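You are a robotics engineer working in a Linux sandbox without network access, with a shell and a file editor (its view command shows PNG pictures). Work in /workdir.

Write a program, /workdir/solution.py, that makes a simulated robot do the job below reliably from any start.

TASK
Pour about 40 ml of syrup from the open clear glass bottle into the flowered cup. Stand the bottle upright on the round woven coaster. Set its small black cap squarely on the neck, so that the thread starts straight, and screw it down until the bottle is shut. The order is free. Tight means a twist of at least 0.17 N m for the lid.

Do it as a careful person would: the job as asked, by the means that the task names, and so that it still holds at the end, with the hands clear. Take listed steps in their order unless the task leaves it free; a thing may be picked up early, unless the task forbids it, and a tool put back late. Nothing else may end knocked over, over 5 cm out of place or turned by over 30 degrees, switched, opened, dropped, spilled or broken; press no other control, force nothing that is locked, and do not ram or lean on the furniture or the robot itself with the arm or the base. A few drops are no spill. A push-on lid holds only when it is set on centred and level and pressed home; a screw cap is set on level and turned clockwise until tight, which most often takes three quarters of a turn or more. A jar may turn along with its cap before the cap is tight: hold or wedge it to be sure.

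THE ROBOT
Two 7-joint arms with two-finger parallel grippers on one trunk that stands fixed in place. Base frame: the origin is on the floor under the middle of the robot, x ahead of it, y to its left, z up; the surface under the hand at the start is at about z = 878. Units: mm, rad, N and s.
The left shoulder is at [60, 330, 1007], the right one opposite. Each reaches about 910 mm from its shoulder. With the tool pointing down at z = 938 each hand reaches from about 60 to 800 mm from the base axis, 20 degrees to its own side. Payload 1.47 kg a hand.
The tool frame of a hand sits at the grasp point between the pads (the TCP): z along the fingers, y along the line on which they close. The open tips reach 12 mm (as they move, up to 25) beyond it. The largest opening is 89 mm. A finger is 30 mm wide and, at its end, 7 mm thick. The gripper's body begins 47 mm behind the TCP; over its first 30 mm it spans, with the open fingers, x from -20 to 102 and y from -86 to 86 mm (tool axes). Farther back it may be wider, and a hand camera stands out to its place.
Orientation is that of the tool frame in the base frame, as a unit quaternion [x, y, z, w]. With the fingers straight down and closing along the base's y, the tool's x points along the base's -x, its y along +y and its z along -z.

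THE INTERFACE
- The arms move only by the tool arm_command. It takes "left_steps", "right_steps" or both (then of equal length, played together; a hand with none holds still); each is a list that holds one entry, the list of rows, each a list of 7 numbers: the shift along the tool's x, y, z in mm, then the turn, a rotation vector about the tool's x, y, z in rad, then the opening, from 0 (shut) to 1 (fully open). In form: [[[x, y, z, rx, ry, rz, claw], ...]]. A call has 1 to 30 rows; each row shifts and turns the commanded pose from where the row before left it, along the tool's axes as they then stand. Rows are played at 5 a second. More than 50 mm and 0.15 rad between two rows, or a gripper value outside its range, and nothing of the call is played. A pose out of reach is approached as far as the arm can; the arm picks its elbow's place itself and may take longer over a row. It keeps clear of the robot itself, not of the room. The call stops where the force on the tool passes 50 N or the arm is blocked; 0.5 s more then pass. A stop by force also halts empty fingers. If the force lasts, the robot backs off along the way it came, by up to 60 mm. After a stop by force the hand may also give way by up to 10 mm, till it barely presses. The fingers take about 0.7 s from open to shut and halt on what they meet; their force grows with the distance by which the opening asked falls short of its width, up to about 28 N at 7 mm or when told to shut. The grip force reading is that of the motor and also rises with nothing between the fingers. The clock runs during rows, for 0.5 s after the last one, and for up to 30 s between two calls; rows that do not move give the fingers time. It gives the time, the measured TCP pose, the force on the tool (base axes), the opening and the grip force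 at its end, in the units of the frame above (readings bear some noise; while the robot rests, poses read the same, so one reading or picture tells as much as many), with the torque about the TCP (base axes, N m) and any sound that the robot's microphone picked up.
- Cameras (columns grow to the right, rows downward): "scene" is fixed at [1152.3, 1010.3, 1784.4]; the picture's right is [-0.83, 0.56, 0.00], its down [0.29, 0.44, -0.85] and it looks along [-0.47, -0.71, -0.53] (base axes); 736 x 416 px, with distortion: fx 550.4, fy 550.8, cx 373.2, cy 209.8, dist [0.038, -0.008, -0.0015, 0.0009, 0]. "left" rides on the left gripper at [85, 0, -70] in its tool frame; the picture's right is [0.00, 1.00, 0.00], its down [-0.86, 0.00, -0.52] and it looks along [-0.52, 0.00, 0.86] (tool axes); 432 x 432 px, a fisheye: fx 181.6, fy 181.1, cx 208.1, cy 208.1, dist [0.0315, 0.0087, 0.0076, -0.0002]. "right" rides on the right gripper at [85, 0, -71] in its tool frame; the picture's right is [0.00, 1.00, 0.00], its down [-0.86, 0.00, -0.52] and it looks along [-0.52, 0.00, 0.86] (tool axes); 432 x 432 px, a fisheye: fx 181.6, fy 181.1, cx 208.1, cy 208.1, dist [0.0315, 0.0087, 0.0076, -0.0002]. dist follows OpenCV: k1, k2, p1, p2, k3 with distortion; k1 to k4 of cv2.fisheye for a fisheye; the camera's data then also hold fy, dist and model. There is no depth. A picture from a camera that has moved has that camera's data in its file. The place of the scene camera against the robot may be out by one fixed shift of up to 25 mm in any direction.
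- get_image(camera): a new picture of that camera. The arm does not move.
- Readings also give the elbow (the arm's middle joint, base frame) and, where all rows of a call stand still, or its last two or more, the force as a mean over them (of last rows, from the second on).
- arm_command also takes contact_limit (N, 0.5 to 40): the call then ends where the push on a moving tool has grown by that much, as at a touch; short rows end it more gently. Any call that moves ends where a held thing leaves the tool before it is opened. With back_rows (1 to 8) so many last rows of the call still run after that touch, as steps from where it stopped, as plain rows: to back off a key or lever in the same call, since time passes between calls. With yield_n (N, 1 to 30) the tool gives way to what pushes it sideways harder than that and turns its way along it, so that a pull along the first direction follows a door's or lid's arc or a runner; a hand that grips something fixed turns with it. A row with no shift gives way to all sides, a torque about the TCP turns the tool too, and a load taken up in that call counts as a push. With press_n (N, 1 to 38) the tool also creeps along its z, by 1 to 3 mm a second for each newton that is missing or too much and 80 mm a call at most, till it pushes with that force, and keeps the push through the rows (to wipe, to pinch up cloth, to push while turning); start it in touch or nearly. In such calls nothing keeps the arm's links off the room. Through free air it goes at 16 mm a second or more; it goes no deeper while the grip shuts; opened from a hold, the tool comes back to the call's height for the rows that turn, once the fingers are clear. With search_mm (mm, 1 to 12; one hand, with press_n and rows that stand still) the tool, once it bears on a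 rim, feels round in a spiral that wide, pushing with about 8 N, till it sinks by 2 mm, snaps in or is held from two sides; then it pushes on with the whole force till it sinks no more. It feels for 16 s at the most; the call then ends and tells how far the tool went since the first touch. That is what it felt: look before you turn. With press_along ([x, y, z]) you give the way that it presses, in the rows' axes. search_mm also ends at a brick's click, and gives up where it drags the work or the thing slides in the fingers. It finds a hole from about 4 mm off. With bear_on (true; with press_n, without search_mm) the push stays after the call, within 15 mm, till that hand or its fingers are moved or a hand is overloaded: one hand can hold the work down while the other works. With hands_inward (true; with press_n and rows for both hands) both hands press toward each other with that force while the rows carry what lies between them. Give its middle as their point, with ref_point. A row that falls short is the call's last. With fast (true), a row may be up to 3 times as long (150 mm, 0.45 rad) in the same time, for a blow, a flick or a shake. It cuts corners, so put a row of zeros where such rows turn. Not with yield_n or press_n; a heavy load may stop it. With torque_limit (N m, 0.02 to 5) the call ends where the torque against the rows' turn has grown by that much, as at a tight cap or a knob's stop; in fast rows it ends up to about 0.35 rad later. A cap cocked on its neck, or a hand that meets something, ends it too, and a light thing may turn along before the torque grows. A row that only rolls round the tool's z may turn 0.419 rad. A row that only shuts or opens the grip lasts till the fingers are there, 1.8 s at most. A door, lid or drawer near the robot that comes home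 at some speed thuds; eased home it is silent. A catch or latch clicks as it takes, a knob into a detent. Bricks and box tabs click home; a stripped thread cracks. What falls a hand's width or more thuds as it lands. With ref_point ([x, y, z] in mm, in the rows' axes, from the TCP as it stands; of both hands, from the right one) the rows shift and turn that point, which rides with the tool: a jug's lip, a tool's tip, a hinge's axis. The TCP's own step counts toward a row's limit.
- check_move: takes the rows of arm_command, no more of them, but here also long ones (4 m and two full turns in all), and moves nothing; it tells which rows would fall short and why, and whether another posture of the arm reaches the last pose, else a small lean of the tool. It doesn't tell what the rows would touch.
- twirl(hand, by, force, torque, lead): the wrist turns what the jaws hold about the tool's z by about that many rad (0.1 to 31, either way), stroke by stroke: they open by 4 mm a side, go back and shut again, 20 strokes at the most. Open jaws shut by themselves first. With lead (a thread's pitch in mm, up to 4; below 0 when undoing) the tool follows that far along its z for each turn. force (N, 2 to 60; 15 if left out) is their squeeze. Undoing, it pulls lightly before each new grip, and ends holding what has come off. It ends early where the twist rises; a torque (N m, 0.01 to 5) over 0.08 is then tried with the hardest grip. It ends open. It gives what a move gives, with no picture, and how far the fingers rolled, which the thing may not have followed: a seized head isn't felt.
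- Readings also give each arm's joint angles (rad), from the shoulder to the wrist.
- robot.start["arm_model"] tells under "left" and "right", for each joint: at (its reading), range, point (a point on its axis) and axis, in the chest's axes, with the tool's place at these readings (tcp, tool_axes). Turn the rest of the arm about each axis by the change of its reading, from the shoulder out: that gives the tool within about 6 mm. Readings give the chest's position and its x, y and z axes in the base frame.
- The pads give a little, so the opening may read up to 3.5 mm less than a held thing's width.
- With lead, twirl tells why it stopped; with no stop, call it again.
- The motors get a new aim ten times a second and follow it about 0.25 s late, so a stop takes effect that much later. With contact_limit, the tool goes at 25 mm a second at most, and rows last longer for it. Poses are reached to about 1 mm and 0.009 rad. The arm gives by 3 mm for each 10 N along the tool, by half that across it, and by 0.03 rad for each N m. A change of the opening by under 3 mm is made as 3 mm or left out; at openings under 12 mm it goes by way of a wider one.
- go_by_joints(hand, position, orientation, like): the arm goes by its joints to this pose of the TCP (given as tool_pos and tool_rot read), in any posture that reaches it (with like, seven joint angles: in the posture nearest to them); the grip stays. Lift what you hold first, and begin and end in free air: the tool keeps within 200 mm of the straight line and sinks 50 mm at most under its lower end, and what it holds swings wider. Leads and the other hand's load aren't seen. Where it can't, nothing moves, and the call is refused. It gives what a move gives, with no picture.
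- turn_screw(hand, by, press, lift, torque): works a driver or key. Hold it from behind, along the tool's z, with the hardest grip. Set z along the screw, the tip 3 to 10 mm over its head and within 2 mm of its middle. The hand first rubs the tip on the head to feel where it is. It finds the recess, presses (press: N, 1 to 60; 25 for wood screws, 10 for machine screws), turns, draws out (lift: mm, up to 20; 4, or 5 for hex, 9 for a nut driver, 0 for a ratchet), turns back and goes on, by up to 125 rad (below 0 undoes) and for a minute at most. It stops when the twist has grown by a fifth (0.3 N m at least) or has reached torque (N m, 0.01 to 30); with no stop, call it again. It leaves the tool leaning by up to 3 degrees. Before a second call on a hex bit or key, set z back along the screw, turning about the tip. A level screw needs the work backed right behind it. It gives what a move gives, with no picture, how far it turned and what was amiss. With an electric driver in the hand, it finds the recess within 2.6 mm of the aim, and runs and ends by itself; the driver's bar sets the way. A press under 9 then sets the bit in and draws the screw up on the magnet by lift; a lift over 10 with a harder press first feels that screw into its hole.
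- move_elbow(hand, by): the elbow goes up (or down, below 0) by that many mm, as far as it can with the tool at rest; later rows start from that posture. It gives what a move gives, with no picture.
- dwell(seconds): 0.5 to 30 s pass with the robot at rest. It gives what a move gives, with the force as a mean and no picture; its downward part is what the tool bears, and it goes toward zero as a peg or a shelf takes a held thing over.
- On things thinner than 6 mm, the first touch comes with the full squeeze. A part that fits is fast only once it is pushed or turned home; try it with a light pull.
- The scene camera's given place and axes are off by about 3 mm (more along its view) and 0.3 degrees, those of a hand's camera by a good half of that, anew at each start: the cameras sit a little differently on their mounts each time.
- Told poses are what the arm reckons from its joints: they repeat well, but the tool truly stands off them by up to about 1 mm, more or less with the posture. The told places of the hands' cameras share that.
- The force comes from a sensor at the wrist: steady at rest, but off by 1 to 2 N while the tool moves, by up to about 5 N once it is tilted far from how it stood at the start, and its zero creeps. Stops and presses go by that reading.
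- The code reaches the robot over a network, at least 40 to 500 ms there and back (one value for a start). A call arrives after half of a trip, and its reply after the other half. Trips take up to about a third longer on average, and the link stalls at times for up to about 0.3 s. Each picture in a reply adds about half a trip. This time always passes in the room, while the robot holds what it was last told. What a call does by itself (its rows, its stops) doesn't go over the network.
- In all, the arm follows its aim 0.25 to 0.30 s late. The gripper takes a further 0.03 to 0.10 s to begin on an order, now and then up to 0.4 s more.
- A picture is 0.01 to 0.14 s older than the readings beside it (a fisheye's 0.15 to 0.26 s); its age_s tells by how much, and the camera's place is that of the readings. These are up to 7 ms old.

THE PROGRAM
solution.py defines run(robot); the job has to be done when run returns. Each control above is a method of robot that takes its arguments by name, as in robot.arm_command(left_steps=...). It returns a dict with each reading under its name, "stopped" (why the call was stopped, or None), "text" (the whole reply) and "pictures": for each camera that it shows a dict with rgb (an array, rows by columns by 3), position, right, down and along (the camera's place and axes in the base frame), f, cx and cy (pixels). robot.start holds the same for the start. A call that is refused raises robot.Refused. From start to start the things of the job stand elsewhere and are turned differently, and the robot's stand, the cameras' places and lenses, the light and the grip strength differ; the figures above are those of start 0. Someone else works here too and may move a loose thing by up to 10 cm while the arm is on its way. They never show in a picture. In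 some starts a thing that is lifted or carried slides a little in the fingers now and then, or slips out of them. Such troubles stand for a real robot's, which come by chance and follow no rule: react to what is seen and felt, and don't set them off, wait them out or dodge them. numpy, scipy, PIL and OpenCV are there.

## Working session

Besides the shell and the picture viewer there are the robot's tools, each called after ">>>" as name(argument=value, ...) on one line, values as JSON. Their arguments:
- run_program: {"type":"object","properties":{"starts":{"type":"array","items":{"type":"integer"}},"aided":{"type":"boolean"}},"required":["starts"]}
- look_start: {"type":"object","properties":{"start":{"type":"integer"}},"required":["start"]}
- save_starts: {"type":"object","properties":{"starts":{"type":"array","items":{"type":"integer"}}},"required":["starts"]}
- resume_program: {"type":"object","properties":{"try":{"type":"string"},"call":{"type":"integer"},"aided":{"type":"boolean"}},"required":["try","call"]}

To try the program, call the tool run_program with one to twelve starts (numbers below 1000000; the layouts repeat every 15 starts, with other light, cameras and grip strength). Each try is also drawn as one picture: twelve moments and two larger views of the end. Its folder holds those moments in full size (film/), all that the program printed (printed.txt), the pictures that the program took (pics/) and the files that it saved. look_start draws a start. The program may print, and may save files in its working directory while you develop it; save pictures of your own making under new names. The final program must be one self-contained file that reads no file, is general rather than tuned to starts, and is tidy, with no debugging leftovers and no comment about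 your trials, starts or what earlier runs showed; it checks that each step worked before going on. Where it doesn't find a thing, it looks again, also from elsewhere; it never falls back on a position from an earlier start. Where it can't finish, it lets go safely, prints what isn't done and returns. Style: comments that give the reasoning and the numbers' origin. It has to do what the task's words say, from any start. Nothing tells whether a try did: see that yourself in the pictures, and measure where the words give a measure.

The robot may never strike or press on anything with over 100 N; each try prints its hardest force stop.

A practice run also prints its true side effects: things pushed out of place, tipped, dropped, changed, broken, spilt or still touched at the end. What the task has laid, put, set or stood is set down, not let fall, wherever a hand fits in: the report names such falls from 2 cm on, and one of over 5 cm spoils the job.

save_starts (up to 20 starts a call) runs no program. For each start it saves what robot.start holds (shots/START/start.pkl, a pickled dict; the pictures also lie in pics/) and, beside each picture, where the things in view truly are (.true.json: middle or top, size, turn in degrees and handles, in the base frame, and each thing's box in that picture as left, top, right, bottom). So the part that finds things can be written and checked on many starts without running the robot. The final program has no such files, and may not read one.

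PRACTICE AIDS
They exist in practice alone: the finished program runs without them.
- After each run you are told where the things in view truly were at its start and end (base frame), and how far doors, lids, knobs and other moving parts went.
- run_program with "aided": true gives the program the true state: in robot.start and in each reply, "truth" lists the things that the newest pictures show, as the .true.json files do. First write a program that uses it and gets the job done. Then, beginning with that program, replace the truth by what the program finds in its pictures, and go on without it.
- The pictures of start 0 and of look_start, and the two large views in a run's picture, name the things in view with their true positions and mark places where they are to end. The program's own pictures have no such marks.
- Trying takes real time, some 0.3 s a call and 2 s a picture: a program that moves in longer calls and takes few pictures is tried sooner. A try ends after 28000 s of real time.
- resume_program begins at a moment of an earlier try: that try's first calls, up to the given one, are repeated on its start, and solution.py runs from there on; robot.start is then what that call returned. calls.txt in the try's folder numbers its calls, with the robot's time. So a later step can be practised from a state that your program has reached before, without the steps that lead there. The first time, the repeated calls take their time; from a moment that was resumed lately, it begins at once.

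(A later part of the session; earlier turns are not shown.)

View /workdir/pics/s.png

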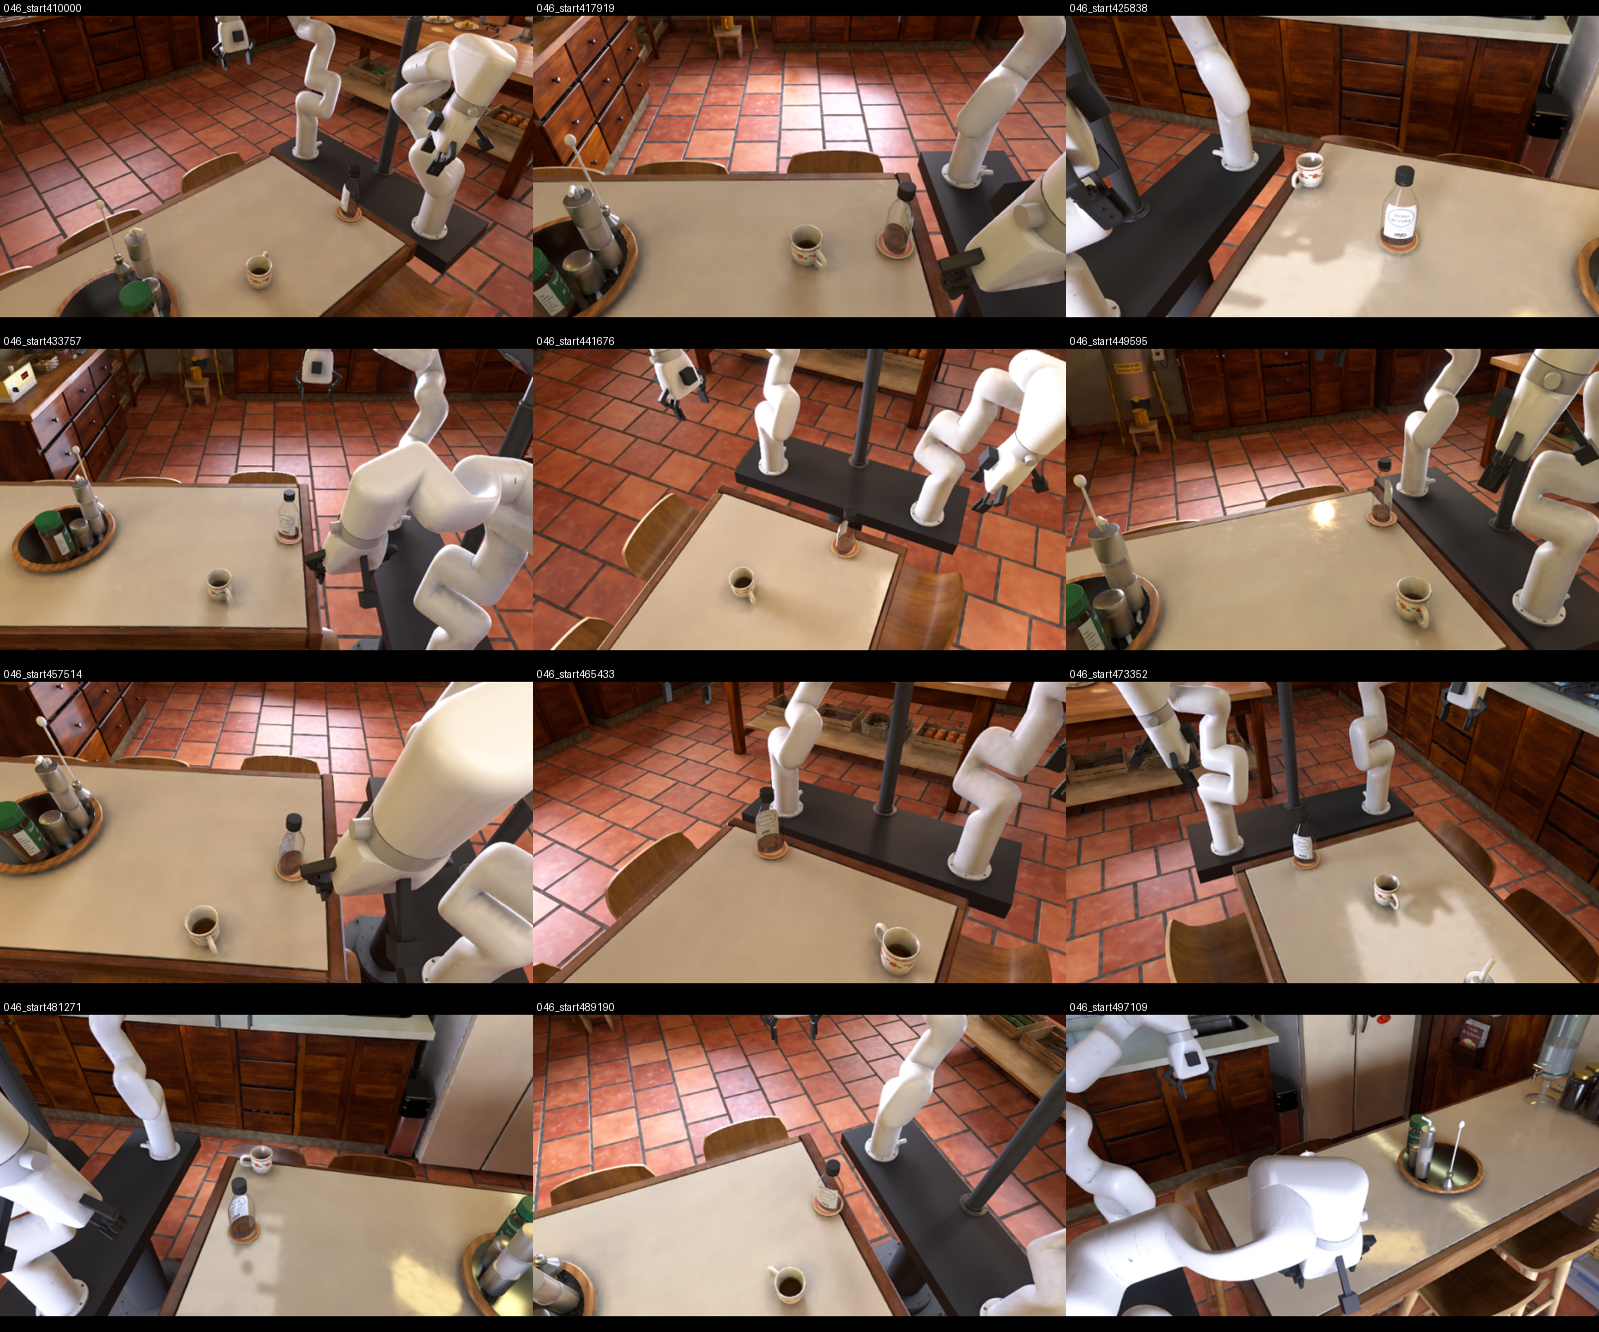

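>>> run_program(starts=[505028,512947,520866,528785,536704,544623,552542,560461,568380,576299,584218,592137])

```text
start 505028: the program ran to its end; ended at 474 s after 237 calls; force stops 0; side effects: none; picture: runs/047_start505028/film.png
truly, at the start (base frame, mm): syrup bottle middle [771.0, -39.0, 971.0], turned -71.0 degrees; floral cup middle [678.0, 75.0, 914.0], turned 99.0 degrees; woven coaster middle [347.0, -55.0, 883.0], turned 137.0 degrees; lid middle [530.0, -100.0, 891.0], turned -90.0 degrees
truly, at the end (base frame, mm): syrup bottle middle [344.0, -53.0, 977.0], turned -49.0 degrees; floral cup middle [678.0, 75.0, 914.0], turned 99.0 degrees; woven coaster middle [347.0, -55.0, 883.0], turned 137.0 degrees; lid middle [344.0, -52.0, 1061.0], turned 7.0 degrees
truly, parts that move: salt mill top turns from 0 (shut) to 360 (open) degrees: 0 at the start, 0 to 0 on the way, 0 at the end; turntable turns from 0 (shut) to 360 (open) degrees: 0 at the start, 0 to 0 on the way, 0 at the end
0.0 ml poured, 89.0 ml left.
32.5 ml poured, 56.5 ml left.
39.6 ml poured, 49.4 ml left.
The cap is tight after 229 degrees.
Done.

start 512947: the program ran to its end; ended at 494 s after 284 calls; force stops 0; side effects: none; picture: runs/047_start512947/film.png
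truly, at the start (base frame, mm): syrup bottle middle [759.0, 76.0, 971.0], turned -123.0 degrees; floral cup middle [659.0, 292.0, 914.0], turned -28.0 degrees; woven coaster middle [476.0, -67.0, 883.0], turned 167.0 degrees; lid middle [580.0, -150.0, 891.0], turned -90.0 degrees
truly, at the end (base frame, mm): syrup bottle middle [475.0, -68.0, 977.0], turned 175.0 degrees; floral cup middle [659.0, 292.0, 914.0], turned -28.0 degrees; woven coaster middle [476.0, -67.0, 883.0], turned 167.0 degrees; lid middle [475.0, -68.0, 1061.0], turned 38.0 degrees
truly, parts that move: salt mill top turns from 0 (shut) to 360 (open) degrees: 0 at the start, 0 to 0 on the way, 0 at the end; turntable turns from 0 (shut) to 360 (open) degrees: 0 at the start, 0 to 0 on the way, 0 at the end
The bottle slid 27 mm in the fingers.
Setback: the bottle was held up on its way.
0.0 ml poured, 104.7 ml left.
The bottle slid 25 mm in the fingers.
31.8 ml poured, 72.9 ml left.
39.4 ml poured, 65.2 ml left.
The cap is tight after 230 degrees.
The bottle slid 26 mm in the fingers.
Setback: the bottle was held up on its way.
Done.

start 520866: the program ran to its end; ended at 352 s after 187 calls; force stops 0; side effects: none; picture: runs/047_start520866/film.png
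truly, at the start (base frame, mm): syrup bottle middle [494.0, -184.0, 971.0], turned -52.0 degrees; floral cup middle [697.0, 186.0, 914.0], turned 41.0 degrees; woven coaster middle [515.0, 24.0, 883.0], turned 5.0 degrees; lid middle [580.0, -200.0, 891.0], turned -90.0 degrees
truly, at the end (base frame, mm): syrup bottle middle [514.0, 22.0, 977.0], turned -26.0 degrees; floral cup middle [697.0, 186.0, 914.0], turned 41.0 degrees; woven coaster middle [515.0, 24.0, 883.0], turned 5.0 degrees; lid middle [514.0, 22.0, 1061.0], turned 33.0 degrees
truly, parts that move: salt mill top turns from 0 (shut) to 360 (open) degrees: 0 at the start, 0 to 0 on the way, 0 at the end; turntable turns from 0 (shut) to 360 (open) degrees: 0 at the start, 0 to 0 on the way, 0 at the end
0.0 ml poured, 87.5 ml left.
33.9 ml poured, 53.6 ml left.
37.7 ml poured, 49.8 ml left.
The cap is tight after 243 degrees.
Done.

start 528785: the program ran to its end; ended at 616 s after 301 calls; force stops 0; side effects: none; picture: runs/047_start528785/film.png
truly, at the start (base frame, mm): syrup bottle middle [886.0, -114.0, 971.0], turned 138.0 degrees; floral cup middle [749.0, 176.0, 914.0], turned -148.0 degrees; woven coaster middle [355.0, 168.0, 883.0], turned 62.0 degrees; lid middle [530.0, -100.0, 891.0], turned -90.0 degrees
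truly, at the end (base frame, mm): syrup bottle middle [350.0, 162.0, 977.0], turned 55.0 degrees; floral cup middle [777.0, 113.0, 914.0], turned -142.0 degrees; woven coaster middle [355.0, 168.0, 883.0], turned 62.0 degrees; lid middle [350.0, 162.0, 1061.0], turned -11.0 degrees
truly, parts that move: salt mill top turns from 0 (shut) to 360 (open) degrees: 0 at the start, 0 to 0 on the way, 0 at the end; turntable turns from 0 (shut) to 360 (open) degrees: 0 at the start, 0 to 0 on the way, 0 at the end
The bottle slid 18 mm in the fingers.
The bottle slid 21 mm in the fingers.
Setback: the bottle was held up on its way.
0.0 ml poured, 99.4 ml left.
Setback: the cup is not where it was.
0.3 ml poured, 99.1 ml left.
36.8 ml poured, 62.5 ml left.
38.7 ml poured, 60.7 ml left.
The cap is tight after 254 degrees.
Done.

start 536704: the program ran to its end; ended at 502 s after 244 calls; force stops 0; side effects: none; picture: runs/047_start536704/film.png
truly, at the start (base frame, mm): syrup bottle middle [832.0, 92.0, 971.0], turned -126.0 degrees; floral cup middle [575.0, 110.0, 914.0], turned 125.0 degrees; woven coaster middle [374.0, 65.0, 883.0], turned -99.0 degrees; lid middle [530.0, 0.0, 891.0], turned -90.0 degrees
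truly, at the end (base frame, mm): syrup bottle middle [378.0, 66.0, 977.0], turned -101.0 degrees; floral cup middle [575.0, 110.0, 914.0], turned 125.0 degrees; woven coaster middle [374.0, 65.0, 883.0], turned -99.0 degrees; lid middle [378.0, 66.0, 1061.0], turned -13.0 degrees
truly, parts that move: salt mill top turns from 0 (shut) to 360 (open) degrees: 0 at the start, 0 to 0 on the way, 0 at the end; turntable turns from 0 (shut) to 360 (open) degrees: 0 at the start, 0 to 0 on the way, 0 at the end
0.0 ml poured, 92.8 ml left.
The bottle slid 26 mm in the fingers.
33.0 ml poured, 59.8 ml left.
37.8 ml poured, 55.0 ml left.
The cap is tight after 242 degrees.
Done.

start 544623: the program ran to its end; ended at 526 s after 262 calls; force stops 0; side effects: none; picture: runs/047_start544623/film.png
truly, at the start (base frame, mm): syrup bottle middle [790.0, -97.0, 971.0], turned 46.0 degrees; floral cup middle [398.0, 112.0, 914.0], turned -109.0 degrees; woven coaster middle [665.0, -8.0, 883.0], turned -152.0 degrees; lid middle [580.0, -150.0, 891.0], turned -90.0 degrees
truly, at the end (base frame, mm): syrup bottle middle [667.0, -11.0, 977.0], turned 16.0 degrees; floral cup middle [398.0, 112.0, 914.0], turned -109.0 degrees; woven coaster middle [665.0, -8.0, 883.0], turned -152.0 degrees
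truly, parts that move: salt mill top turns from 0 (shut) to 360 (open) degrees: 0 at the start, 0 to 0 on the way, 0 at the end; turntable turns from 0 (shut) to 360 (open) degrees: 0 at the start, 0 to 0 on the way, 0 at the end
0.0 ml poured, 95.7 ml left.
35.7 ml poured, 60.1 ml left.
38.3 ml poured, 57.4 ml left.
The cap is tight after 221 degrees.
Done.

start 552542: the program ran to its end; ended at 424 s after 222 calls; force stops 0; side effects: none; picture: runs/047_start552542/film.png
truly, at the start (base frame, mm): syrup bottle middle [856.0, -224.0, 971.0], turned -128.0 degrees; floral cup middle [665.0, 177.0, 914.0], turned 126.0 degrees; woven coaster middle [467.0, -85.0, 883.0], turned 22.0 degrees
truly, at the end (base frame, mm): syrup bottle middle [468.0, -86.0, 977.0], turned 139.0 degrees; floral cup middle [665.0, 177.0, 914.0], turned 126.0 degrees; woven coaster middle [467.0, -85.0, 883.0], turned 22.0 degrees; lid middle [468.0, -86.0, 1061.0], turned 9.0 degrees
truly, parts that move: salt mill top turns from 0 (shut) to 360 (open) degrees: 0 at the start, 0 to 0 on the way, 0 at the end; turntable turns from 0 (shut) to 360 (open) degrees: 0 at the start, 0 to 0 on the way, 0 at the end
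0.0 ml poured, 108.6 ml left.
32.1 ml poured, 76.5 ml left.
39.8 ml poured, 68.8 ml left.
The cap is tight after 274 degrees.
Done.

start 560461: the program ran to its end; ended at 417 s after 206 calls; force stops 0; side effects: none; picture: runs/047_start560461/film.png
truly, at the start (base frame, mm): syrup bottle middle [497.0, -187.0, 971.0], turned -42.0 degrees; floral cup middle [685.0, -103.0, 914.0], turned 57.0 degrees; woven coaster middle [415.0, 110.0, 883.0], turned -76.0 degrees; lid middle [580.0, -200.0, 891.0], turned -90.0 degrees
truly, at the end (base frame, mm): syrup bottle middle [421.0, 114.0, 977.0], turned 71.0 degrees; floral cup middle [685.0, -103.0, 914.0], turned 57.0 degrees; woven coaster middle [415.0, 110.0, 883.0], turned -76.0 degrees; lid middle [421.0, 114.0, 1061.0], turned 159.0 degrees
truly, parts that move: salt mill top turns from 0 (shut) to 360 (open) degrees: 0 at the start, 0 to 0 on the way, 0 at the end
0.0 ml poured, 110.0 ml left.
35.8 ml poured, 74.2 ml left.
37.9 ml poured, 72.1 ml left.
The cap is tight after 259 degrees.
Done.

start 568380: the program ran to its end; ended at 542 s after 285 calls; force stops 0; side effects: none; picture: runs/047_start568380/film.png
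truly, at the start (base frame, mm): syrup bottle middle [902.0, 121.0, 971.0], turned -55.0 degrees; floral cup middle [458.0, 348.0, 914.0], turned 83.0 degrees; woven coaster middle [361.0, -11.0, 883.0], turned 139.0 degrees; lid middle [530.0, 0.0, 891.0], turned -90.0 degrees
truly, at the end (base frame, mm): syrup bottle middle [356.0, -20.0, 977.0], turned -80.0 degrees; floral cup middle [458.0, 348.0, 914.0], turned 83.0 degrees; woven coaster middle [361.0, -11.0, 883.0], turned 139.0 degrees; lid middle [356.0, -20.0, 1061.0], turned -9.0 degrees
truly, parts that move: salt mill top turns from 0 (shut) to 360 (open) degrees: 0 at the start, 0 to 0 on the way, 0 at the end; turntable turns from 0 (shut) to 360 (open) degrees: 0 at the start, 0 to 0 on the way, 0 at the end
The bottle slid 26 mm in the fingers.
Setback: the bottle was held up on its way.
0.0 ml poured, 80.8 ml left.
37.0 ml poured, 43.8 ml left.
The bottle slid 12 mm in the fingers.
39.8 ml poured, 41.0 ml left.
The cap is tight after 229 degrees.
Done.

start 576299: the program ran to its end; ended at 430 s after 227 calls; force stops 0; side effects: none; picture: runs/047_start576299/film.png
truly, at the start (base frame, mm): syrup bottle middle [766.0, 144.0, 971.0], turned 75.0 degrees; floral cup middle [643.0, 332.0, 914.0], turned 123.0 degrees; woven coaster middle [461.0, 115.0, 883.0], turned -45.0 degrees
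truly, at the end (base frame, mm): syrup bottle middle [464.0, 118.0, 977.0], turned 49.0 degrees; floral cup middle [643.0, 332.0, 914.0], turned 123.0 degrees; woven coaster middle [461.0, 115.0, 883.0], turned -45.0 degrees; lid middle [464.0, 117.0, 1061.0], turned 98.0 degrees
truly, parts that move: salt mill top turns from 0 (shut) to 360 (open) degrees: 0 at the start, 0 to 0 on the way, 0 at the end; turntable turns from 0 (shut) to 360 (open) degrees: 0 at the start, 0 to 0 on the way, 0 at the end
0.0 ml poured, 105.9 ml left.
35.0 ml poured, 70.8 ml left.
41.0 ml poured, 64.8 ml left.
The cap is tight after 265 degrees.
Done.

start 584218: the program ran to its end; ended at 371 s after 213 calls; force stops 0; side effects: none; picture: runs/047_start584218/film.png
truly, at the start (base frame, mm): syrup bottle middle [681.0, -244.0, 971.0], turned 3.0 degrees; floral cup middle [575.0, 231.0, 914.0], turned -121.0 degrees; woven coaster middle [411.0, -164.0, 883.0], turned 100.0 degrees; lid middle [580.0, -150.0, 891.0], turned -90.0 degrees
truly, at the end (base frame, mm): syrup bottle middle [412.0, -167.0, 977.0], turned -35.0 degrees; floral cup middle [575.0, 231.0, 914.0], turned -121.0 degrees; woven coaster middle [411.0, -164.0, 883.0], turned 100.0 degrees; lid middle [412.0, -167.0, 1061.0], turned 10.0 degrees
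truly, parts that move: salt mill top turns from 0 (shut) to 360 (open) degrees: 0 at the start, 0 to 0 on the way, 0 at the end
0.0 ml poured, 105.7 ml left.
35.4 ml poured, 70.3 ml left.
The bottle slid 23 mm in the fingers.
40.5 ml poured, 65.2 ml left.
The bottle slid 23 mm in the fingers.
The cap is tight after 229 degrees.
Done.

start 592137: the program ran to its end; ended at 505 s after 249 calls; force stops 0; side effects: none; picture: runs/047_start592137/film.png
truly, at the start (base frame, mm): syrup bottle middle [779.0, -60.0, 971.0], turned 80.0 degrees; floral cup middle [677.0, 31.0, 914.0], turned 0.0 degrees; woven coaster middle [412.0, -125.0, 883.0], turned -135.0 degrees; lid middle [580.0, -150.0, 891.0], turned -90.0 degrees
truly, at the end (base frame, mm): syrup bottle middle [411.0, -127.0, 977.0], turned 49.0 degrees; floral cup middle [677.0, 31.0, 914.0], turned 0.0 degrees; woven coaster middle [412.0, -125.0, 883.0], turned -135.0 degrees; lid middle [411.0, -127.0, 1061.0], turned -1.0 degrees
truly, parts that move: salt mill top turns from 0 (shut) to 360 (open) degrees: 0 at the start, 0 to 0 on the way, 0 at the end; turntable turns from 0 (shut) to 360 (open) degrees: 0 at the start, 0 to 0 on the way, 0 at the end
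The bottle slid 25 mm in the fingers.
0.0 ml poured, 111.1 ml left.
32.3 ml poured, 78.8 ml left.
40.4 ml poured, 70.7 ml left.
The cap is tight after 250 degrees.
The bottle slid 21 mm in the fingers.
Done.
```

```bash
cd /workdir && cat src/10_arm.py src/30_view.py src/40_find.py
```

```text
# ===================================================================== arm model

# Balls (x, y, z, radius) in the tool frame that cover the hand, after the gripper's data.
FINGER_BALLS = [(0, s * 47, 2, 16) for s in (-1, 1)]
HAND_BALLS = np.array(
    FINGER_BALLS
    + [(0, s * 52, -30, 17) for s in (-1, 1)] + [(0, s * 72, -55, 14) for s in (-1, 1)]  # linkage
    + [(3, s * 28, -82, 34) for s in (-1, 1)] + [(3, 0, -125, 52), (-35, 0, -100, 27)]  # body
    + [(92, 0, -82, 21), (60, 0, -105, 14)]  # camera and stalk
    + [(0, 0, -175, 50), (0, 0, -240, 55)], float)  # wrist
# The forearm, as (share of the way from wrist to elbow, shift along the wrist's axis,
# radius): it bends out to meet the wrist joint from the side. One ball is the upper arm.
FOREARM_BALLS = np.array([(0, 0, 65), (0, 55, 50), (0.3, 0, 60), (0.27, 55, 50),
                          (0.55, 12, 68), (0.8, 0, 70), (1, 0, 75)])
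BALL_RADII = np.concatenate([HAND_BALLS[:, 3], FOREARM_BALLS[:, 2], [65]])
BOTTLE_BALLS = np.array([(*(HELD_FOOT + HELD_AXES[:, 2] * h), r)
                         for h, r in ((18, 42), (60, 38), (100, 38), (135, 27), (168, 18))])

# Starting guesses that lead to each kind of posture: three places of the elbow,
# and the wrist bent either way to either side.
POSTURE_SEEDS = np.array([
    (j1, 0.2, j3, 1.7, s * j5, j6, s * j7)
    for j1, j3 in ((0.9, -0.6), (0.3, 0.0), (-0.3, 0.6)) for s in (-1, 1)
    for j5, j6, j7 in ((0.7, -0.6, 2.5), (1.9, -0.8, 1.2), (1.2, 0.6, 1.8), (2.4, 0.4, 0.6),
                       (0.1, 1.4, 2.2), (0.1, 1.4, 0.7))])


class Arm:
    """Kinematics of one arm, for many postures at once (arrays of n by 7 angles)."""

    def __init__(self, model, chest, chest_axes):
        self.zero = np.array(model["at"])
        self.low, self.high = np.array(model["range"]).T
        self.points = np.array(model["point"]) @ chest_axes + chest
        axes = np.array(model["axis"]) @ chest_axes
        self.axes = axes / np.linalg.norm(axes, axis=1, keepdims=True)
        self.tcp = np.array(model["tcp"]) @ chest_axes + chest
        self.tool = Rotation.from_matrix((np.array(model["tool_axes"]) @ chest_axes).T).as_matrix()
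        self.cross = np.array([np.cross(np.eye(3), a) for a in self.axes])
        self.shoulder = self.points[1]
        self.side = np.sign(self.shoulder[1])  # the arms are mirror images

    def forward(self, Q):
        """TCP, tool axes, and a point and the direction of each joint's axis."""
        change = (Q - self.zero)[..., None, None]
        turns = np.eye(3) + np.sin(change) * self.cross + (1 - np.cos(change)) * (self.cross @ self.cross)
        R, shift = np.tile(np.eye(3), (len(Q), 1, 1)), np.zeros((len(Q), 3))
        points, axes = np.zeros((2, len(Q), 7, 3))
        for j in range(7):
            points[:, j], axes[:, j] = R @ self.points[j] + shift, R @ self.axes[j]
            R = R @ turns[:, j]
            shift = points[:, j] - R @ self.points[j]
        return R @ self.tcp + shift, R @ self.tool, points, axes

    def solve(self, p, R, Q, rounds, margin):
        """Move Q by least joint motion to the poses, as the robot does. Gives Q, reached."""
        low, high, scale = self.low + margin, self.high - margin, 300.0  # mm that weigh as 1 rad
        for done in range(rounds + 1):
            tcp, tool, points, axes = self.forward(Q)
            twist = Rotation.from_matrix(R @ tool.transpose(0, 2, 1)).as_rotvec()
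            error = np.hstack([(p - tcp) / scale, twist])
            reached = np.linalg.norm(error, axis=1) < 4e-3
            if done == rounds or reached.all():
                return Q, reached
            J = np.concatenate([np.cross(axes, tcp[:, None] - points) / scale, axes], axis=2)
            for _ in range(2):  # the second pass leaves out joints that push against their end
                normal = J.transpose(0, 2, 1) @ J + 1e-3 * np.eye(6)
                step = (J @ np.linalg.solve(normal, error[..., None]))[..., 0]
                J = J * ~((Q <= low) & (step < 0) | (Q >= high) & (step > 0))[..., None]
            step /= np.maximum(1.0, 2 * np.abs(step).max(axis=1, keepdims=True))
            Q = np.clip(Q + step, low, high)

    def postures(self, p, R):
        """Distinct elbow-up postures that reach a pose."""
        Q, good = self.solve(p, R, POSTURE_SEEDS, 40, 0.15)
        good &= (self.forward(Q)[2][:, 3, 2] > self.shoulder[2] + 100) & (np.abs(Q[:, [0, 2]]).max(axis=1) < 2)
        distinct = []
        for q in Q[good]:
            if all(np.abs(q - known).max() > 0.7 for known in distinct):
                distinct.append(q)
        return distinct

    def balls(self, Q):
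        """Centres of the balls that cover hand and arm; also the TCP and tool axes."""
        tcp, tool, points, axes = self.forward(Q)
        elbow, wrist = points[:, 3:4], points[:, 5:6]
        hand = tcp[:, None] + HAND_BALLS[:, :3] @ tool.transpose(0, 2, 1)
        forearm = wrist + (elbow - wrist) * FOREARM_BALLS[:, :1] + self.side * axes[:, 5:6] * FOREARM_BALLS[:, 1:2]
        return np.concatenate([hand, forearm, (elbow + self.shoulder) / 2], axis=1), tcp, tool


# ====================================================================== planning

# A route is a list of (position, axes, mode) with a cost and whatever describes it.
# The mode tells how the bottle counts on the way to that pose.
FREE, CLOSE, LOADED = range(3)  # an obstacle; about to be gripped; riding in the hand
Route = namedtuple("Route", "poses cost about")
Plan = namedtuple("Plan", "cost hand route posture")  # posture None: start as the arm stands
Post = namedtuple("Post", "place radius top")  # an upright cylinder to keep off
MAST = Post(np.array([60.0, 0.0]), 45, 3000)  # between the robot's shoulders
OUTLINES = {  # radius and height of the posts that stand for a thing
    "bottle": ((BOTTLE_A, 120), (25, BOTTLE_H + 10)),
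    "cup": ((CUP_R + 6, CUP_H + 2), (HANDLE_REACH, CUP_H - 6)),  # the handle may point anywhere
    "cap": ((CAP_R + 4, CAP_H),),
    "tray": ((TRAY_R, 310),)}  # with its tall condiments


def gap_to_posts(centres, radii, posts):
    """Smallest gap between each set of balls and the posts."""
    gap = np.full(len(centres), np.inf)
    for post in posts:
        aside = np.linalg.norm(centres[..., :2] - post.place[:2], axis=-1) - post.radius
        above = centres[..., 2] - post.top
        gap = np.minimum(gap, (np.hypot(np.maximum(aside, 0), np.maximum(above, 0)) - radii).min(axis=1))
    return gap


class Room:
    """What one arm has to keep clear of."""

    def __init__(self, things, bottle, robot_posts, other_arm):
        self.things, self.bottle, self.robot_posts = things, bottle, robot_posts  # lists of posts
        self.other_arm = other_arm  # balls

    def gap(self, arm, Q, modes):
        """The smallest clearance in each posture."""
        centres, tcp, tool = arm.balls(Q)
        # Tips and linkage go near the table only on purpose, so they are left out of that.
        over_table = (centres[..., 2] - BALL_RADII - TABLE)[:, 4:].min(axis=1)
        between = cdist(centres.reshape(-1, 3), self.other_arm[:, :3]) - self.other_arm[:, 3]
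        # The last three balls are near the own shoulder by nature.
        gap = np.min([over_table + 10, gap_to_posts(centres, BALL_RADII, self.things),
                      gap_to_posts(centres[:, :-3], BALL_RADII[:-3], self.robot_posts),
                      (between.min(axis=1).reshape(len(Q), -1) - BALL_RADII).min(axis=1)], axis=0)
        gap = np.where(modes == FREE, np.minimum(gap, gap_to_posts(centres, BALL_RADII, self.bottle)), gap)
        load = tcp[:, None] + BOTTLE_BALLS[:, :3] @ tool.transpose(0, 2, 1)
        return np.where(modes == LOADED, np.minimum(gap, gap_to_posts(load, BOTTLE_BALLS[:, 3], self.things)), gap)


def rehearse(arm, room, tracks, Q):
    """Follow each track of poses from its posture; gives a cost, infinite where it fails.

    The robot's own solver differs a little from this one, so routes cost more that come
    within 0.5 rad of a joint's end, 30 mm of full stretch or 25 mm of an obstacle, or that
    whip a joint round. Each of these costs 2 or 3 at its worst; other costs are set against that."""
    n = len(tracks)
    Q, lengths = np.array(Q), np.array([len(track) for track in tracks])
    margin, gap, bend, whip = np.full(n, 0.5), np.full(n, 25.0), np.full(n, 30.0), np.zeros(n)
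    alive = np.ones(n, bool)
    for t in range(lengths.max()):
        live = np.flatnonzero(alive & (lengths > t))
        if not len(live):
            break
        p, R, modes = (np.array(part) for part in zip(*(tracks[i][t] for i in live)))
        q, reached = arm.solve(p, R, Q[live], 6, 0.02)
        whip[live] = np.maximum(whip[live], np.abs(q - Q[live]).max(axis=1))
        Q[live] = q
        margin[live] = np.minimum(margin[live], np.minimum(q - arm.low, arm.high - q).min(axis=1))
        gap[live] = np.minimum(gap[live], room.gap(arm, q, modes))
        stretch = np.linalg.norm(arm.forward(q)[2][:, 5] - arm.shoulder, axis=1)
        bend[live] = np.minimum(bend[live], 648.0 - stretch)  # upper arm and forearm in line
        alive[live] = reached & (gap[live] > 2) & (bend[live] > 3) & (whip[live] < 1.0)
    cost = 3 * (1 - margin / 0.5) ** 2 + 3 * (1 - gap / 25) ** 2 + 2 * (1 - bend / 30) ** 2 + 2 * whip
    return np.where(alive, cost, np.inf)



# ====================================================================== pictures

class View:
    """A picture of a hand's fisheye camera, with what the robot itself hides left out."""

    def __init__(self, picture, tool_pose, opening=None, balls=()):
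        self.lens = np.array(picture["position"], float)
        self.axes = np.array([picture["right"], picture["down"], picture["along"]], np.float32)
        self.focal = np.array([picture["f"], picture["fy"]])
        self.middle = np.array([picture["cx"], picture["cy"]])
        self.dist = np.array(picture["dist"], np.float32)
        self.tool_pose = tool_pose
        self.rgb = picture["rgb"].astype(np.float32)
        if opening is not None:
            self.rgb[self.hidden(opening, balls)] = np.nan

    def image_radius(self, angle):
        """The fisheye's law: distance from the middle, in focal lengths."""
        return angle * (1 + angle ** 2 * np.polyval(self.dist[::-1], angle ** 2))

    def hidden(self, opening, balls):
        """The pixels that show the own hand, the other arm's balls or nothing."""
        rows, columns = np.indices(self.rgb.shape[:2])
        flat = (np.dstack([columns, rows]) - self.middle) / self.focal
        radius = np.linalg.norm(flat, axis=2) + 1e-9
        angles = np.linspace(0, 1.5, 200)
        angle = np.interp(radius, self.image_radius(angles), angles)
        rays = np.dstack([flat * (np.sin(angle) / radius)[..., None], np.cos(angle)]) @ self.axes
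        hidden = radius > 1.17  # the edge of the image circle
        # The own hand: follow each ray to the near and the far face of the fingers.
        own = rays @ self.tool_pose[1]
        tip = np.interp(opening, (50, FULL_OPENING), (TIP, 12)) + 2  # they draw back as they open
        for face in (16.0, 8.0, 0.0, -8.0, -16.0):
            reach = (LENS[0] - face) / np.maximum(-own[..., 0], 1e-3)
            aside, ahead = np.abs(own[..., 1] * reach) - opening / 2, LENS[2] + own[..., 2] * reach
            finger = (aside > -3) & (aside < 13 + 0.7 * np.maximum(-ahead, 0)) & (ahead < tip)
            hidden |= finger | (ahead < -33)
        for *centre, r in balls:
            to_ball = centre - self.lens
            hidden |= rays @ to_ball > np.sqrt(max(to_ball @ to_ball - r * r, 0))
        return hidden

    def sample(self, points):
        """Colours at an array of points; NaN where they cannot be seen."""
        local = (points.reshape(-1, points.shape[-2], 3) - self.lens).astype(np.float32) @ self.axes.T
        off = np.hypot(local[..., 0], local[..., 1]) + 1e-6
        scale = self.image_radius(np.minimum(np.arctan2(off, local[..., 2]), 1.5)) / off
        pixels = (self.middle + self.focal * local[..., :2] * scale[..., None]).astype(np.float32)
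        colours = cv2.remap(self.rgb, pixels, None, cv2.INTER_LINEAR, borderValue=(np.nan,) * 3)
        return colours.reshape(points.shape)

    def tints(self, points):
        return tints(self.sample(points))

    def steepness(self, places):
        """The sine of the angle at which places on the table are seen."""
        return (self.lens - places)[..., 2] / np.linalg.norm(self.lens - places, axis=-1)

    def overlooks(self, places, balls=()):
        """Whether the sight of the places passes the balls, and at 12 degrees or more: flatter, range is lost."""
        clear, ray = self.steepness(places) > 0.2, places + 10 * UP - self.lens
        for *centre, r in balls:
            share = (ray @ (centre - self.lens) / np.sum(ray ** 2, axis=-1)).clip(0, 1)
            clear &= np.linalg.norm(self.lens + share[..., None] * ray - centre, axis=-1) > r
        return clear

    def shows(self, place):
        """Whether most of a thing at that place would be in the picture, and not behind the robot."""
        return np.isfinite(self.sample(place + 35 * (ROUND + UP))).mean() > 0.8

    def pixel_size(self, points):
        """The mm that a pixel covers at the points."""
        return np.linalg.norm(points - self.lens, axis=-1, keepdims=True) / self.focal[0]


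def tints(rgb):
    """Logarithmic brightness, redness and blueness.

    Exposure and colour cast drop out of their differences. The 12 grey levels keep the
    grain of dark pixels small."""
    r, g, b = np.moveaxis(np.log(rgb + 12), -1, 0)
    return np.array([(r + g + b) / 3, r - g, b - g])


def grid(x_range, y_range, step, z):
    """Points of a level plane, indexed by x and y."""
    x, y = np.meshgrid(np.arange(*x_range, step), np.arange(*y_range, step), indexing="ij")
    return np.dstack([x, y, np.full(x.shape, float(z))])


def patch(centre, half, step, z):
    """A square of such points round a centre."""
    return grid((centre[0] - half, centre[0] + half), (centre[1] - half, centre[1] + half), step, z)


# ================================================================ finding things

class Table(namedtuple("Table", "near right left")):
    """The edges of the table top, which is square to the robot."""

    @property
    def tray(self):
        return np.array([self.near + TRAY_SETBACK, (self.right + self.left) / 2, TABLE])

    def margin(self, points):
        """How far the points lie inside the edges and off the tray."""
        x, y = points[..., 0], points[..., 1]
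        off_tray = np.hypot(x - self.tray[0], y - self.tray[1]) - TRAY_R
        return np.min([x - self.near, y - self.right, self.left - y, off_tray], axis=0)


def find_table(views):
    """The table, or None. Its plain top ends at a rim of dark red wood; floor and chairs are red too.

    Straight ahead of the robot there is always table, which gives its colour in each picture."""
    points = grid((220, 900), (-640, 640), 4, TABLE)
    x, y = points[:, 0, 0], points[0, :, 1]
    plain, seen = np.zeros((2, *points.shape[:2]))
    for view in views:
        rgb = view.sample(points)
        middle = rgb[x > 420][:, np.abs(y) < 120].reshape(-1, 3)
        middle = middle[np.isfinite(middle[:, 0])]
        if len(middle) > 500:
            bright, red, _ = tints(rgb) - tints(np.median(middle, axis=0))[:, None, None]
            plain += (bright > -0.5) & (red < 0.13)
            seen += np.isfinite(bright)

    def stretch(share, values, inside):
        """The ends of the run of mostly plain lines that holds the value `inside`."""
        runs, _ = ndimage.label(share > 0.5)
        run = runs[np.searchsorted(values, inside)]
        return values[runs == run][[0, -1]] if run else None

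    across = stretch(plain[x > 380].sum(axis=0) / (seen[x > 380].sum(axis=0) + 1), y, 0)
    if across is None or across[1] - across[0] < 400:
        return None
    on = (y > across[0]) & (y < across[1])
    along = stretch(plain[:, on].sum(axis=1) / (seen[:, on].sum(axis=1) + 1), x, 480)
    return None if along is None else Table(along[0], *across)
```

```bash
cd /workdir && cat src/42_looks.py
```

```text
# A thing is found by making guesses and grading how well the picture has the edges and
# colours that it would then show. A guess is (x, y, z, yaw, state), where the state is
# the depth of the bottle's syrup, or 1 for a cap on its side. Grades run from about 0
# to 1, and `slack` is how many mm a guess may be off.

def graded(contrast, typical):
    """Mean grade of each row of probes, against the contrast that is typical of the thing.

    No probe can outweigh the others, and up to a third of them may be hidden without loss."""
    grades = np.maximum(np.tanh(contrast / typical), -0.4)
    return np.nansum(grades, axis=-1) / np.maximum(np.isfinite(grades).sum(axis=-1), 0.67 * grades.shape[-1])


def spokes(angles):
    """Level unit vectors for an array of azimuths."""
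    return np.stack([np.cos(angles), np.sin(angles), np.zeros_like(angles)], axis=-1)


ROUND = spokes(rad(np.arange(0, 360, 15)))


def turned(guesses, axes):
    """Axes (as rows) turned by the yaw of each guess."""
    return axes @ turn(-guesses[:, 3:4] * UP)


def outline(view, base, axes, flare=1.0):
    """The outline of cylinders with two half axes and a length (rows of `axes`), seen from above.

    Its 30 pieces run round the foot (12), up (3), round the top (12) and down (3)."""
    lens = np.linalg.solve(np.swapaxes(axes, -1, -2), (view.lens - base)[..., None])
    toward, half = np.arctan2(lens[:, 1], lens[:, 0]), np.arccos(1 / np.hypot(lens[:, 0], lens[:, 1]).clip(1))
    fan, thirds = np.linspace(-1, 1, 13), np.array([[1.0], [2.0], [3.0]]) / 3
    foot, top = spokes(toward + half * fan), flare * spokes(toward + np.pi + (np.pi - half) * fan) + UP
    up, down = (a[:, -1:] + thirds * (b[:, :1] - a[:, -1:]) for a, b in ((foot, top), (top, foot)))
    return base[:, None] + np.hstack([foot, up, top[:, 1:], down]) @ axes


def sides(view, line, slack):
    """Points just left and just right of each piece of a line, as the camera sees it."""
    points = (line[:, 1:] + line[:, :-1]) / 2
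    step = np.cross(np.diff(line, axis=1), points - view.lens)
    step *= (slack + 1.2 * view.pixel_size(points)) / (np.linalg.norm(step, axis=2, keepdims=True) + 1e-9)
    return points + step, points - step


def across(view, line, slack):
    """The tints inside an outline that runs anticlockwise, less those outside."""
    inside, outside = sides(view, line, slack)
    return view.tints(inside) - view.tints(outside)


def cap_shape(guesses):
    """Base and axes of caps that stand, or lie with their visible end toward the yaw."""
    lying = guesses[:, 4:]
    axes = np.where(lying[..., None], turned(guesses, np.roll(np.diag([CAP_R, CAP_R, CAP_H]), 1, axis=1)),
                    np.diag([CAP_R, CAP_R, CAP_H]))
    return guesses[:, :3] + lying * (CAP_R * UP - axes[:, 2] / 2), axes


def grade_cap(view, guesses, slack):
    """Black against the table all round, and not red like syrup or wood. In doubt it is taken to stand."""
    bright, red, _ = across(view, outline(view, *cap_shape(guesses)), slack)
    return graded(-bright - 2 * np.maximum(red, 0), 0.5) - 0.03 * guesses[:, 4]


STEEP = np.sin(rad(57))  # seen from nearer 45 degrees, a lying cap has the outline of a standing one


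def cap_opening(view, guess):
    """Where the cap's open end points. Its hollow is under half as bright as its wall; its top is not."""
    (base,), (axes,) = cap_shape(guess[None])
    toward = azimuth_of(np.linalg.solve(axes.T, view.lens - base))
    end = view.tints(base + (np.vstack([0.3 * ROUND, 0.6 * ROUND]) + UP) @ axes)[0]
    wall = view.tints(base + (spokes(toward + np.linspace(-0.8, 0.8, 9)) + UP / 2) @ axes)[0]
    return axes[2] / CAP_H * (1 if np.percentile(end, 20) < np.median(wall) - 0.55 else -1)


def grade_coaster(view, guesses, slack):
    """Straw yellow, with one small red ring and two large ones that blur into a band from afar."""
    small, straw, second, third, table = (view.tints(guesses[:, None, :3] + COASTER_H * UP + r * ROUND)
                                          for r in (14.7, 24, 32.7, 37.2, COASTER_R + 6))
    band = (second[1] + third[1]) / 2 - np.maximum(straw[1], table[1])
    return 0.6 * graded(band, 0.15) + 0.2 * graded(small[1] - straw[1], 0.1) + 0.2 * graded(table[2] - straw[2], 0.12)


def grade_cup(view, guesses, slack):
    """A light rim round a shaded mouth, red flowers and a thin red line on a wall that is whiter than the table.

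    Each of these is faint, and the weights favour those that clutter seldom has."""
    places = guesses[:, None, :3]
    to_lens = view.lens - places
    around = spokes(np.arctan2(to_lens[..., 1], to_lens[..., 0]) + rad(np.arange(-75, 286, 12)))  # the near 13 first
    foot, flowers, band, line, top = (view.tints(places + h * UP + np.interp(h, (0, CUP_H), (CUP_FOOT_R, CUP_R))
                                                 * around[:, :13])[1] for h in (15, 36, 50, 59, 66))
    mouth = -across(view, places + CUP_H * UP + (CUP_R - 3) * around, slack)[0]
    shape = np.diag([CUP_FOOT_R, CUP_FOOT_R, CUP_H])
    bright, _, blue = across(view, outline(view, guesses[:, :3], shape, CUP_R / CUP_FOOT_R), slack)
    in_flower = 2.5 * graded(np.maximum(flowers - np.maximum(foot, band), 0), 0.15)  # they cover 2 parts in 5
    return (0.25 * graded(mouth[:, :13], 0.3) + 0.1 * graded(mouth[:, 13:], 0.15)
            + 0.15 * np.minimum(in_flower, 1) + 0.2 * graded(line - np.maximum(band, top), 0.04)
            + 0.15 * graded(bright, 0.2) + 0.15 * graded(blue, 0.04))


def grade_collar(view, guesses, slack):
    """A thin ring of one colour, unlike what lies on both sides of it."""
    middle = guesses[:, None, :3] + COLLAR_H * UP
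    gap = 1.8 + slack + 1.3 * view.pixel_size(middle)
    rings = [view.tints(middle + (COLLAR_R + more) * ROUND) for more in (0, -gap, gap)]
    on, within, without = (np.linalg.norm(ring - np.median(rings[0], axis=2, keepdims=True), axis=0) for ring in rings)
    return graded(np.minimum(within, without) - on, 0.2)


# The label's border: 54 degrees each way round one broad face, from 23 to 112 mm high.
LABEL = np.array([(BOTTLE_A * np.sin(rad(a)), -BOTTLE_B * np.cos(rad(a)), h) for a, h in
                  [(a, 23) for a in range(-54, 54, 18)] + [(54, h) for h in np.arange(23, 112, 14.9)]
                  + [(a, 112) for a in range(54, -54, -18)] + [(-54, h) for h in np.arange(112, 22, -14.8)]])


def grade_bottle(view, guesses, slack):
    """The glass hardly shows. The dark red syrup does, best at its foot, and so do the white label and the collar."""
    places = guesses[:, :3]
    axes = turned(guesses, np.diag([SYRUP_A, SYRUP_B, 0]))
    axes[:, 2, 2] = guesses[:, 4].clip(10, 55)
    bright, red, _ = across(view, outline(view, places + SYRUP_FLOOR * UP, axes), slack)
    syrup = np.minimum(-bright, 0.15 + 4 * red)  # dark alone might be the cap
    border = places[:, None] + turned(guesses, LABEL)
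    outward = turned(guesses, (LABEL[1:] + LABEL[:-1]) * [BOTTLE_A ** -2, BOTTLE_B ** -2, 0])
    facing = np.sign(np.sum(outward * (view.lens - border[:, 1:]), axis=2))  # from behind, the border runs clockwise
    bright, red, blue = across(view, border, slack) * facing
    return (0.4 * graded(syrup[:, :12], 0.5) + 0.25 * graded(syrup[:, 12:], 0.5)
            + 0.25 * graded(blue - red + 0.3 * bright, 0.25) + 0.1 * grade_collar(view, guesses, slack))


def climb(grade, guesses, steps):
    """Improve each guess in ever finer steps; gives the best one and its grade."""
    moves = np.array(list(product(*[(0, -step, step) if step else (0,) for step in steps])))
    for scale in np.repeat([1, 1 / 2, 1 / 4, 1 / 8, 1 / 16], 3):
        tried = guesses[:, None] + scale * moves
        grades = grade(tried.reshape(-1, 5), max(scale - 0.25, 0) * steps[0] / 2).reshape(len(guesses), -1)
        guesses = tried[np.arange(len(guesses)), grades.argmax(axis=1)]
    return guesses[grades.max(axis=1).argmax()], grades.max()


def guesses_at(places, ways=((0, 0),)):
    """A guess for each place and each of the ways (yaw, state)."""
    places, ways = np.reshape(places, (-1, 3)), list(ways)
    return np.hstack([np.repeat(places, len(ways), axis=0), np.tile(ways, (len(places), 1))])


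# How to grade a thing, the ways to try, the first steps of the climb, the grade that
# clutter does not reach, and balls (thing, height, radius) round dark parts that do.
# Where the thing is expected, TRUST less will do; where it was sought in vain, it takes that much more.
Looks = namedtuple("Looks", "grade ways steps enough lookalikes")
CUP_MOUTH, SYRUP = ("cup", 50, 38), ("bottle", 20, 32)
LOOKS = {"cup": Looks(grade_cup, [(0, 0)], (4, 4, 0, 0, 0), 0.55, []),
         "bottle": Looks(grade_bottle, [(rad(yaw), 30) for yaw in range(0, 360, 60)], (4, 4, 0, 0.3, 6), 0.45,
                         [CUP_MOUTH]),
         "cap": Looks(grade_cap, [(0, 0)] + [(rad(yaw), 1) for yaw in range(0, 360, 45)], (4, 4, 0, 0.3, 0), 0.65,
                      [CUP_MOUTH, SYRUP]),
         "coaster": Looks(grade_coaster, [(0, 0)], (4, 4, 0, 0, 0), 0.45, [])}
TRUST = 0.15


def search(views, table, name, known, expected=None, in_vain=()):
    """The best guess for a thing, and by how much its grade is more than enough.

    It is sought on the table as far as the arms reach (970 mm), or round the `expected` guesses:
    as far as somebody may have moved it (100 mm) and as the last look may have erred."""
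    looks = LOOKS[name]
    blinds = [(*(known[thing] + height * UP), radius) for thing, height, radius in looks.lookalikes if thing in known]
    hints = [(place, -TRUST) for place in in_vain] + ([] if expected is None else [(expected[0], TRUST)])

    def grade(guesses, slack):
        grades = [looks.grade(view, guesses, slack) * view.overlooks(guesses[:, :3], blinds) for view in views]
        trust = sum(bonus * np.exp(-(cdist(guesses[:, :2], [place[:2]])[:, 0] / 25) ** 2) for place, bonus in hints)
        margin = table.margin(guesses)
        on_rim = expected is None and margin < 10  # from afar the table's dark red rim can pass for syrup
        return np.max(grades, axis=0) * (margin > 0) + trust - TRUST * on_rim

    if expected is None:
        places, expected_too = grid((table.near, 970), (table.right, table.left), 7, TABLE), []
    else:
        places, expected_too = patch(expected[0], 126, 7, expected[0, 2]), [expected]
    guesses = guesses_at(places, looks.ways)
    grades = np.concatenate([grade(part, 3.0) for part in np.array_split(guesses, 1 + len(guesses) // 4000)])
    grades = grades.reshape(*places.shape[:2], -1)
    peaks = np.flatnonzero(grades == ndimage.maximum_filter(grades, (5, 5, 1)))
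    best = guesses[peaks[np.argsort(-grades.flat[peaks])[:4 + len(looks.ways)]]]
    guess, grade = climb(grade, np.vstack([best, *expected_too]), looks.steps)
    return guess, grade - looks.enough


def fit_bottle(views, place):
    """The guess that fits all the pictures together; its yaw is surer than from one."""
    return climb(lambda guesses, slack: sum(grade_bottle(view, guesses, slack) for view in views),
                 guesses_at(place, product(rad(np.arange(0, 360, 30)), (20, 35))), LOOKS["bottle"].steps)[0]


def locate_neck(view, place):
    """The place under the collar, within 14 mm of the expected one; that itself if no ring shows."""
    guesses = guesses_at(patch(place, 14, 0.25, place[2]))
    grades = grade_collar(view, guesses, 0)
    return guesses[grades.argmax(), :3] if grades.max() > 0.25 else place


def locate_held_cap(view, rim):
    """The middle of the rim of the cap in the hand, from the arcs that show between the fingers."""
    def grade(guesses, slack):
        dark = -across(view, outline(view, *cap_shape(guesses)), slack)[0]
        return graded(dark[:, 1:11], 1.0) + graded(dark[:, 17:25], 1.0) / 2

    return climb(grade, guesses_at(rim), (2, 2, 0, 0, 0))[0][:3]
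```

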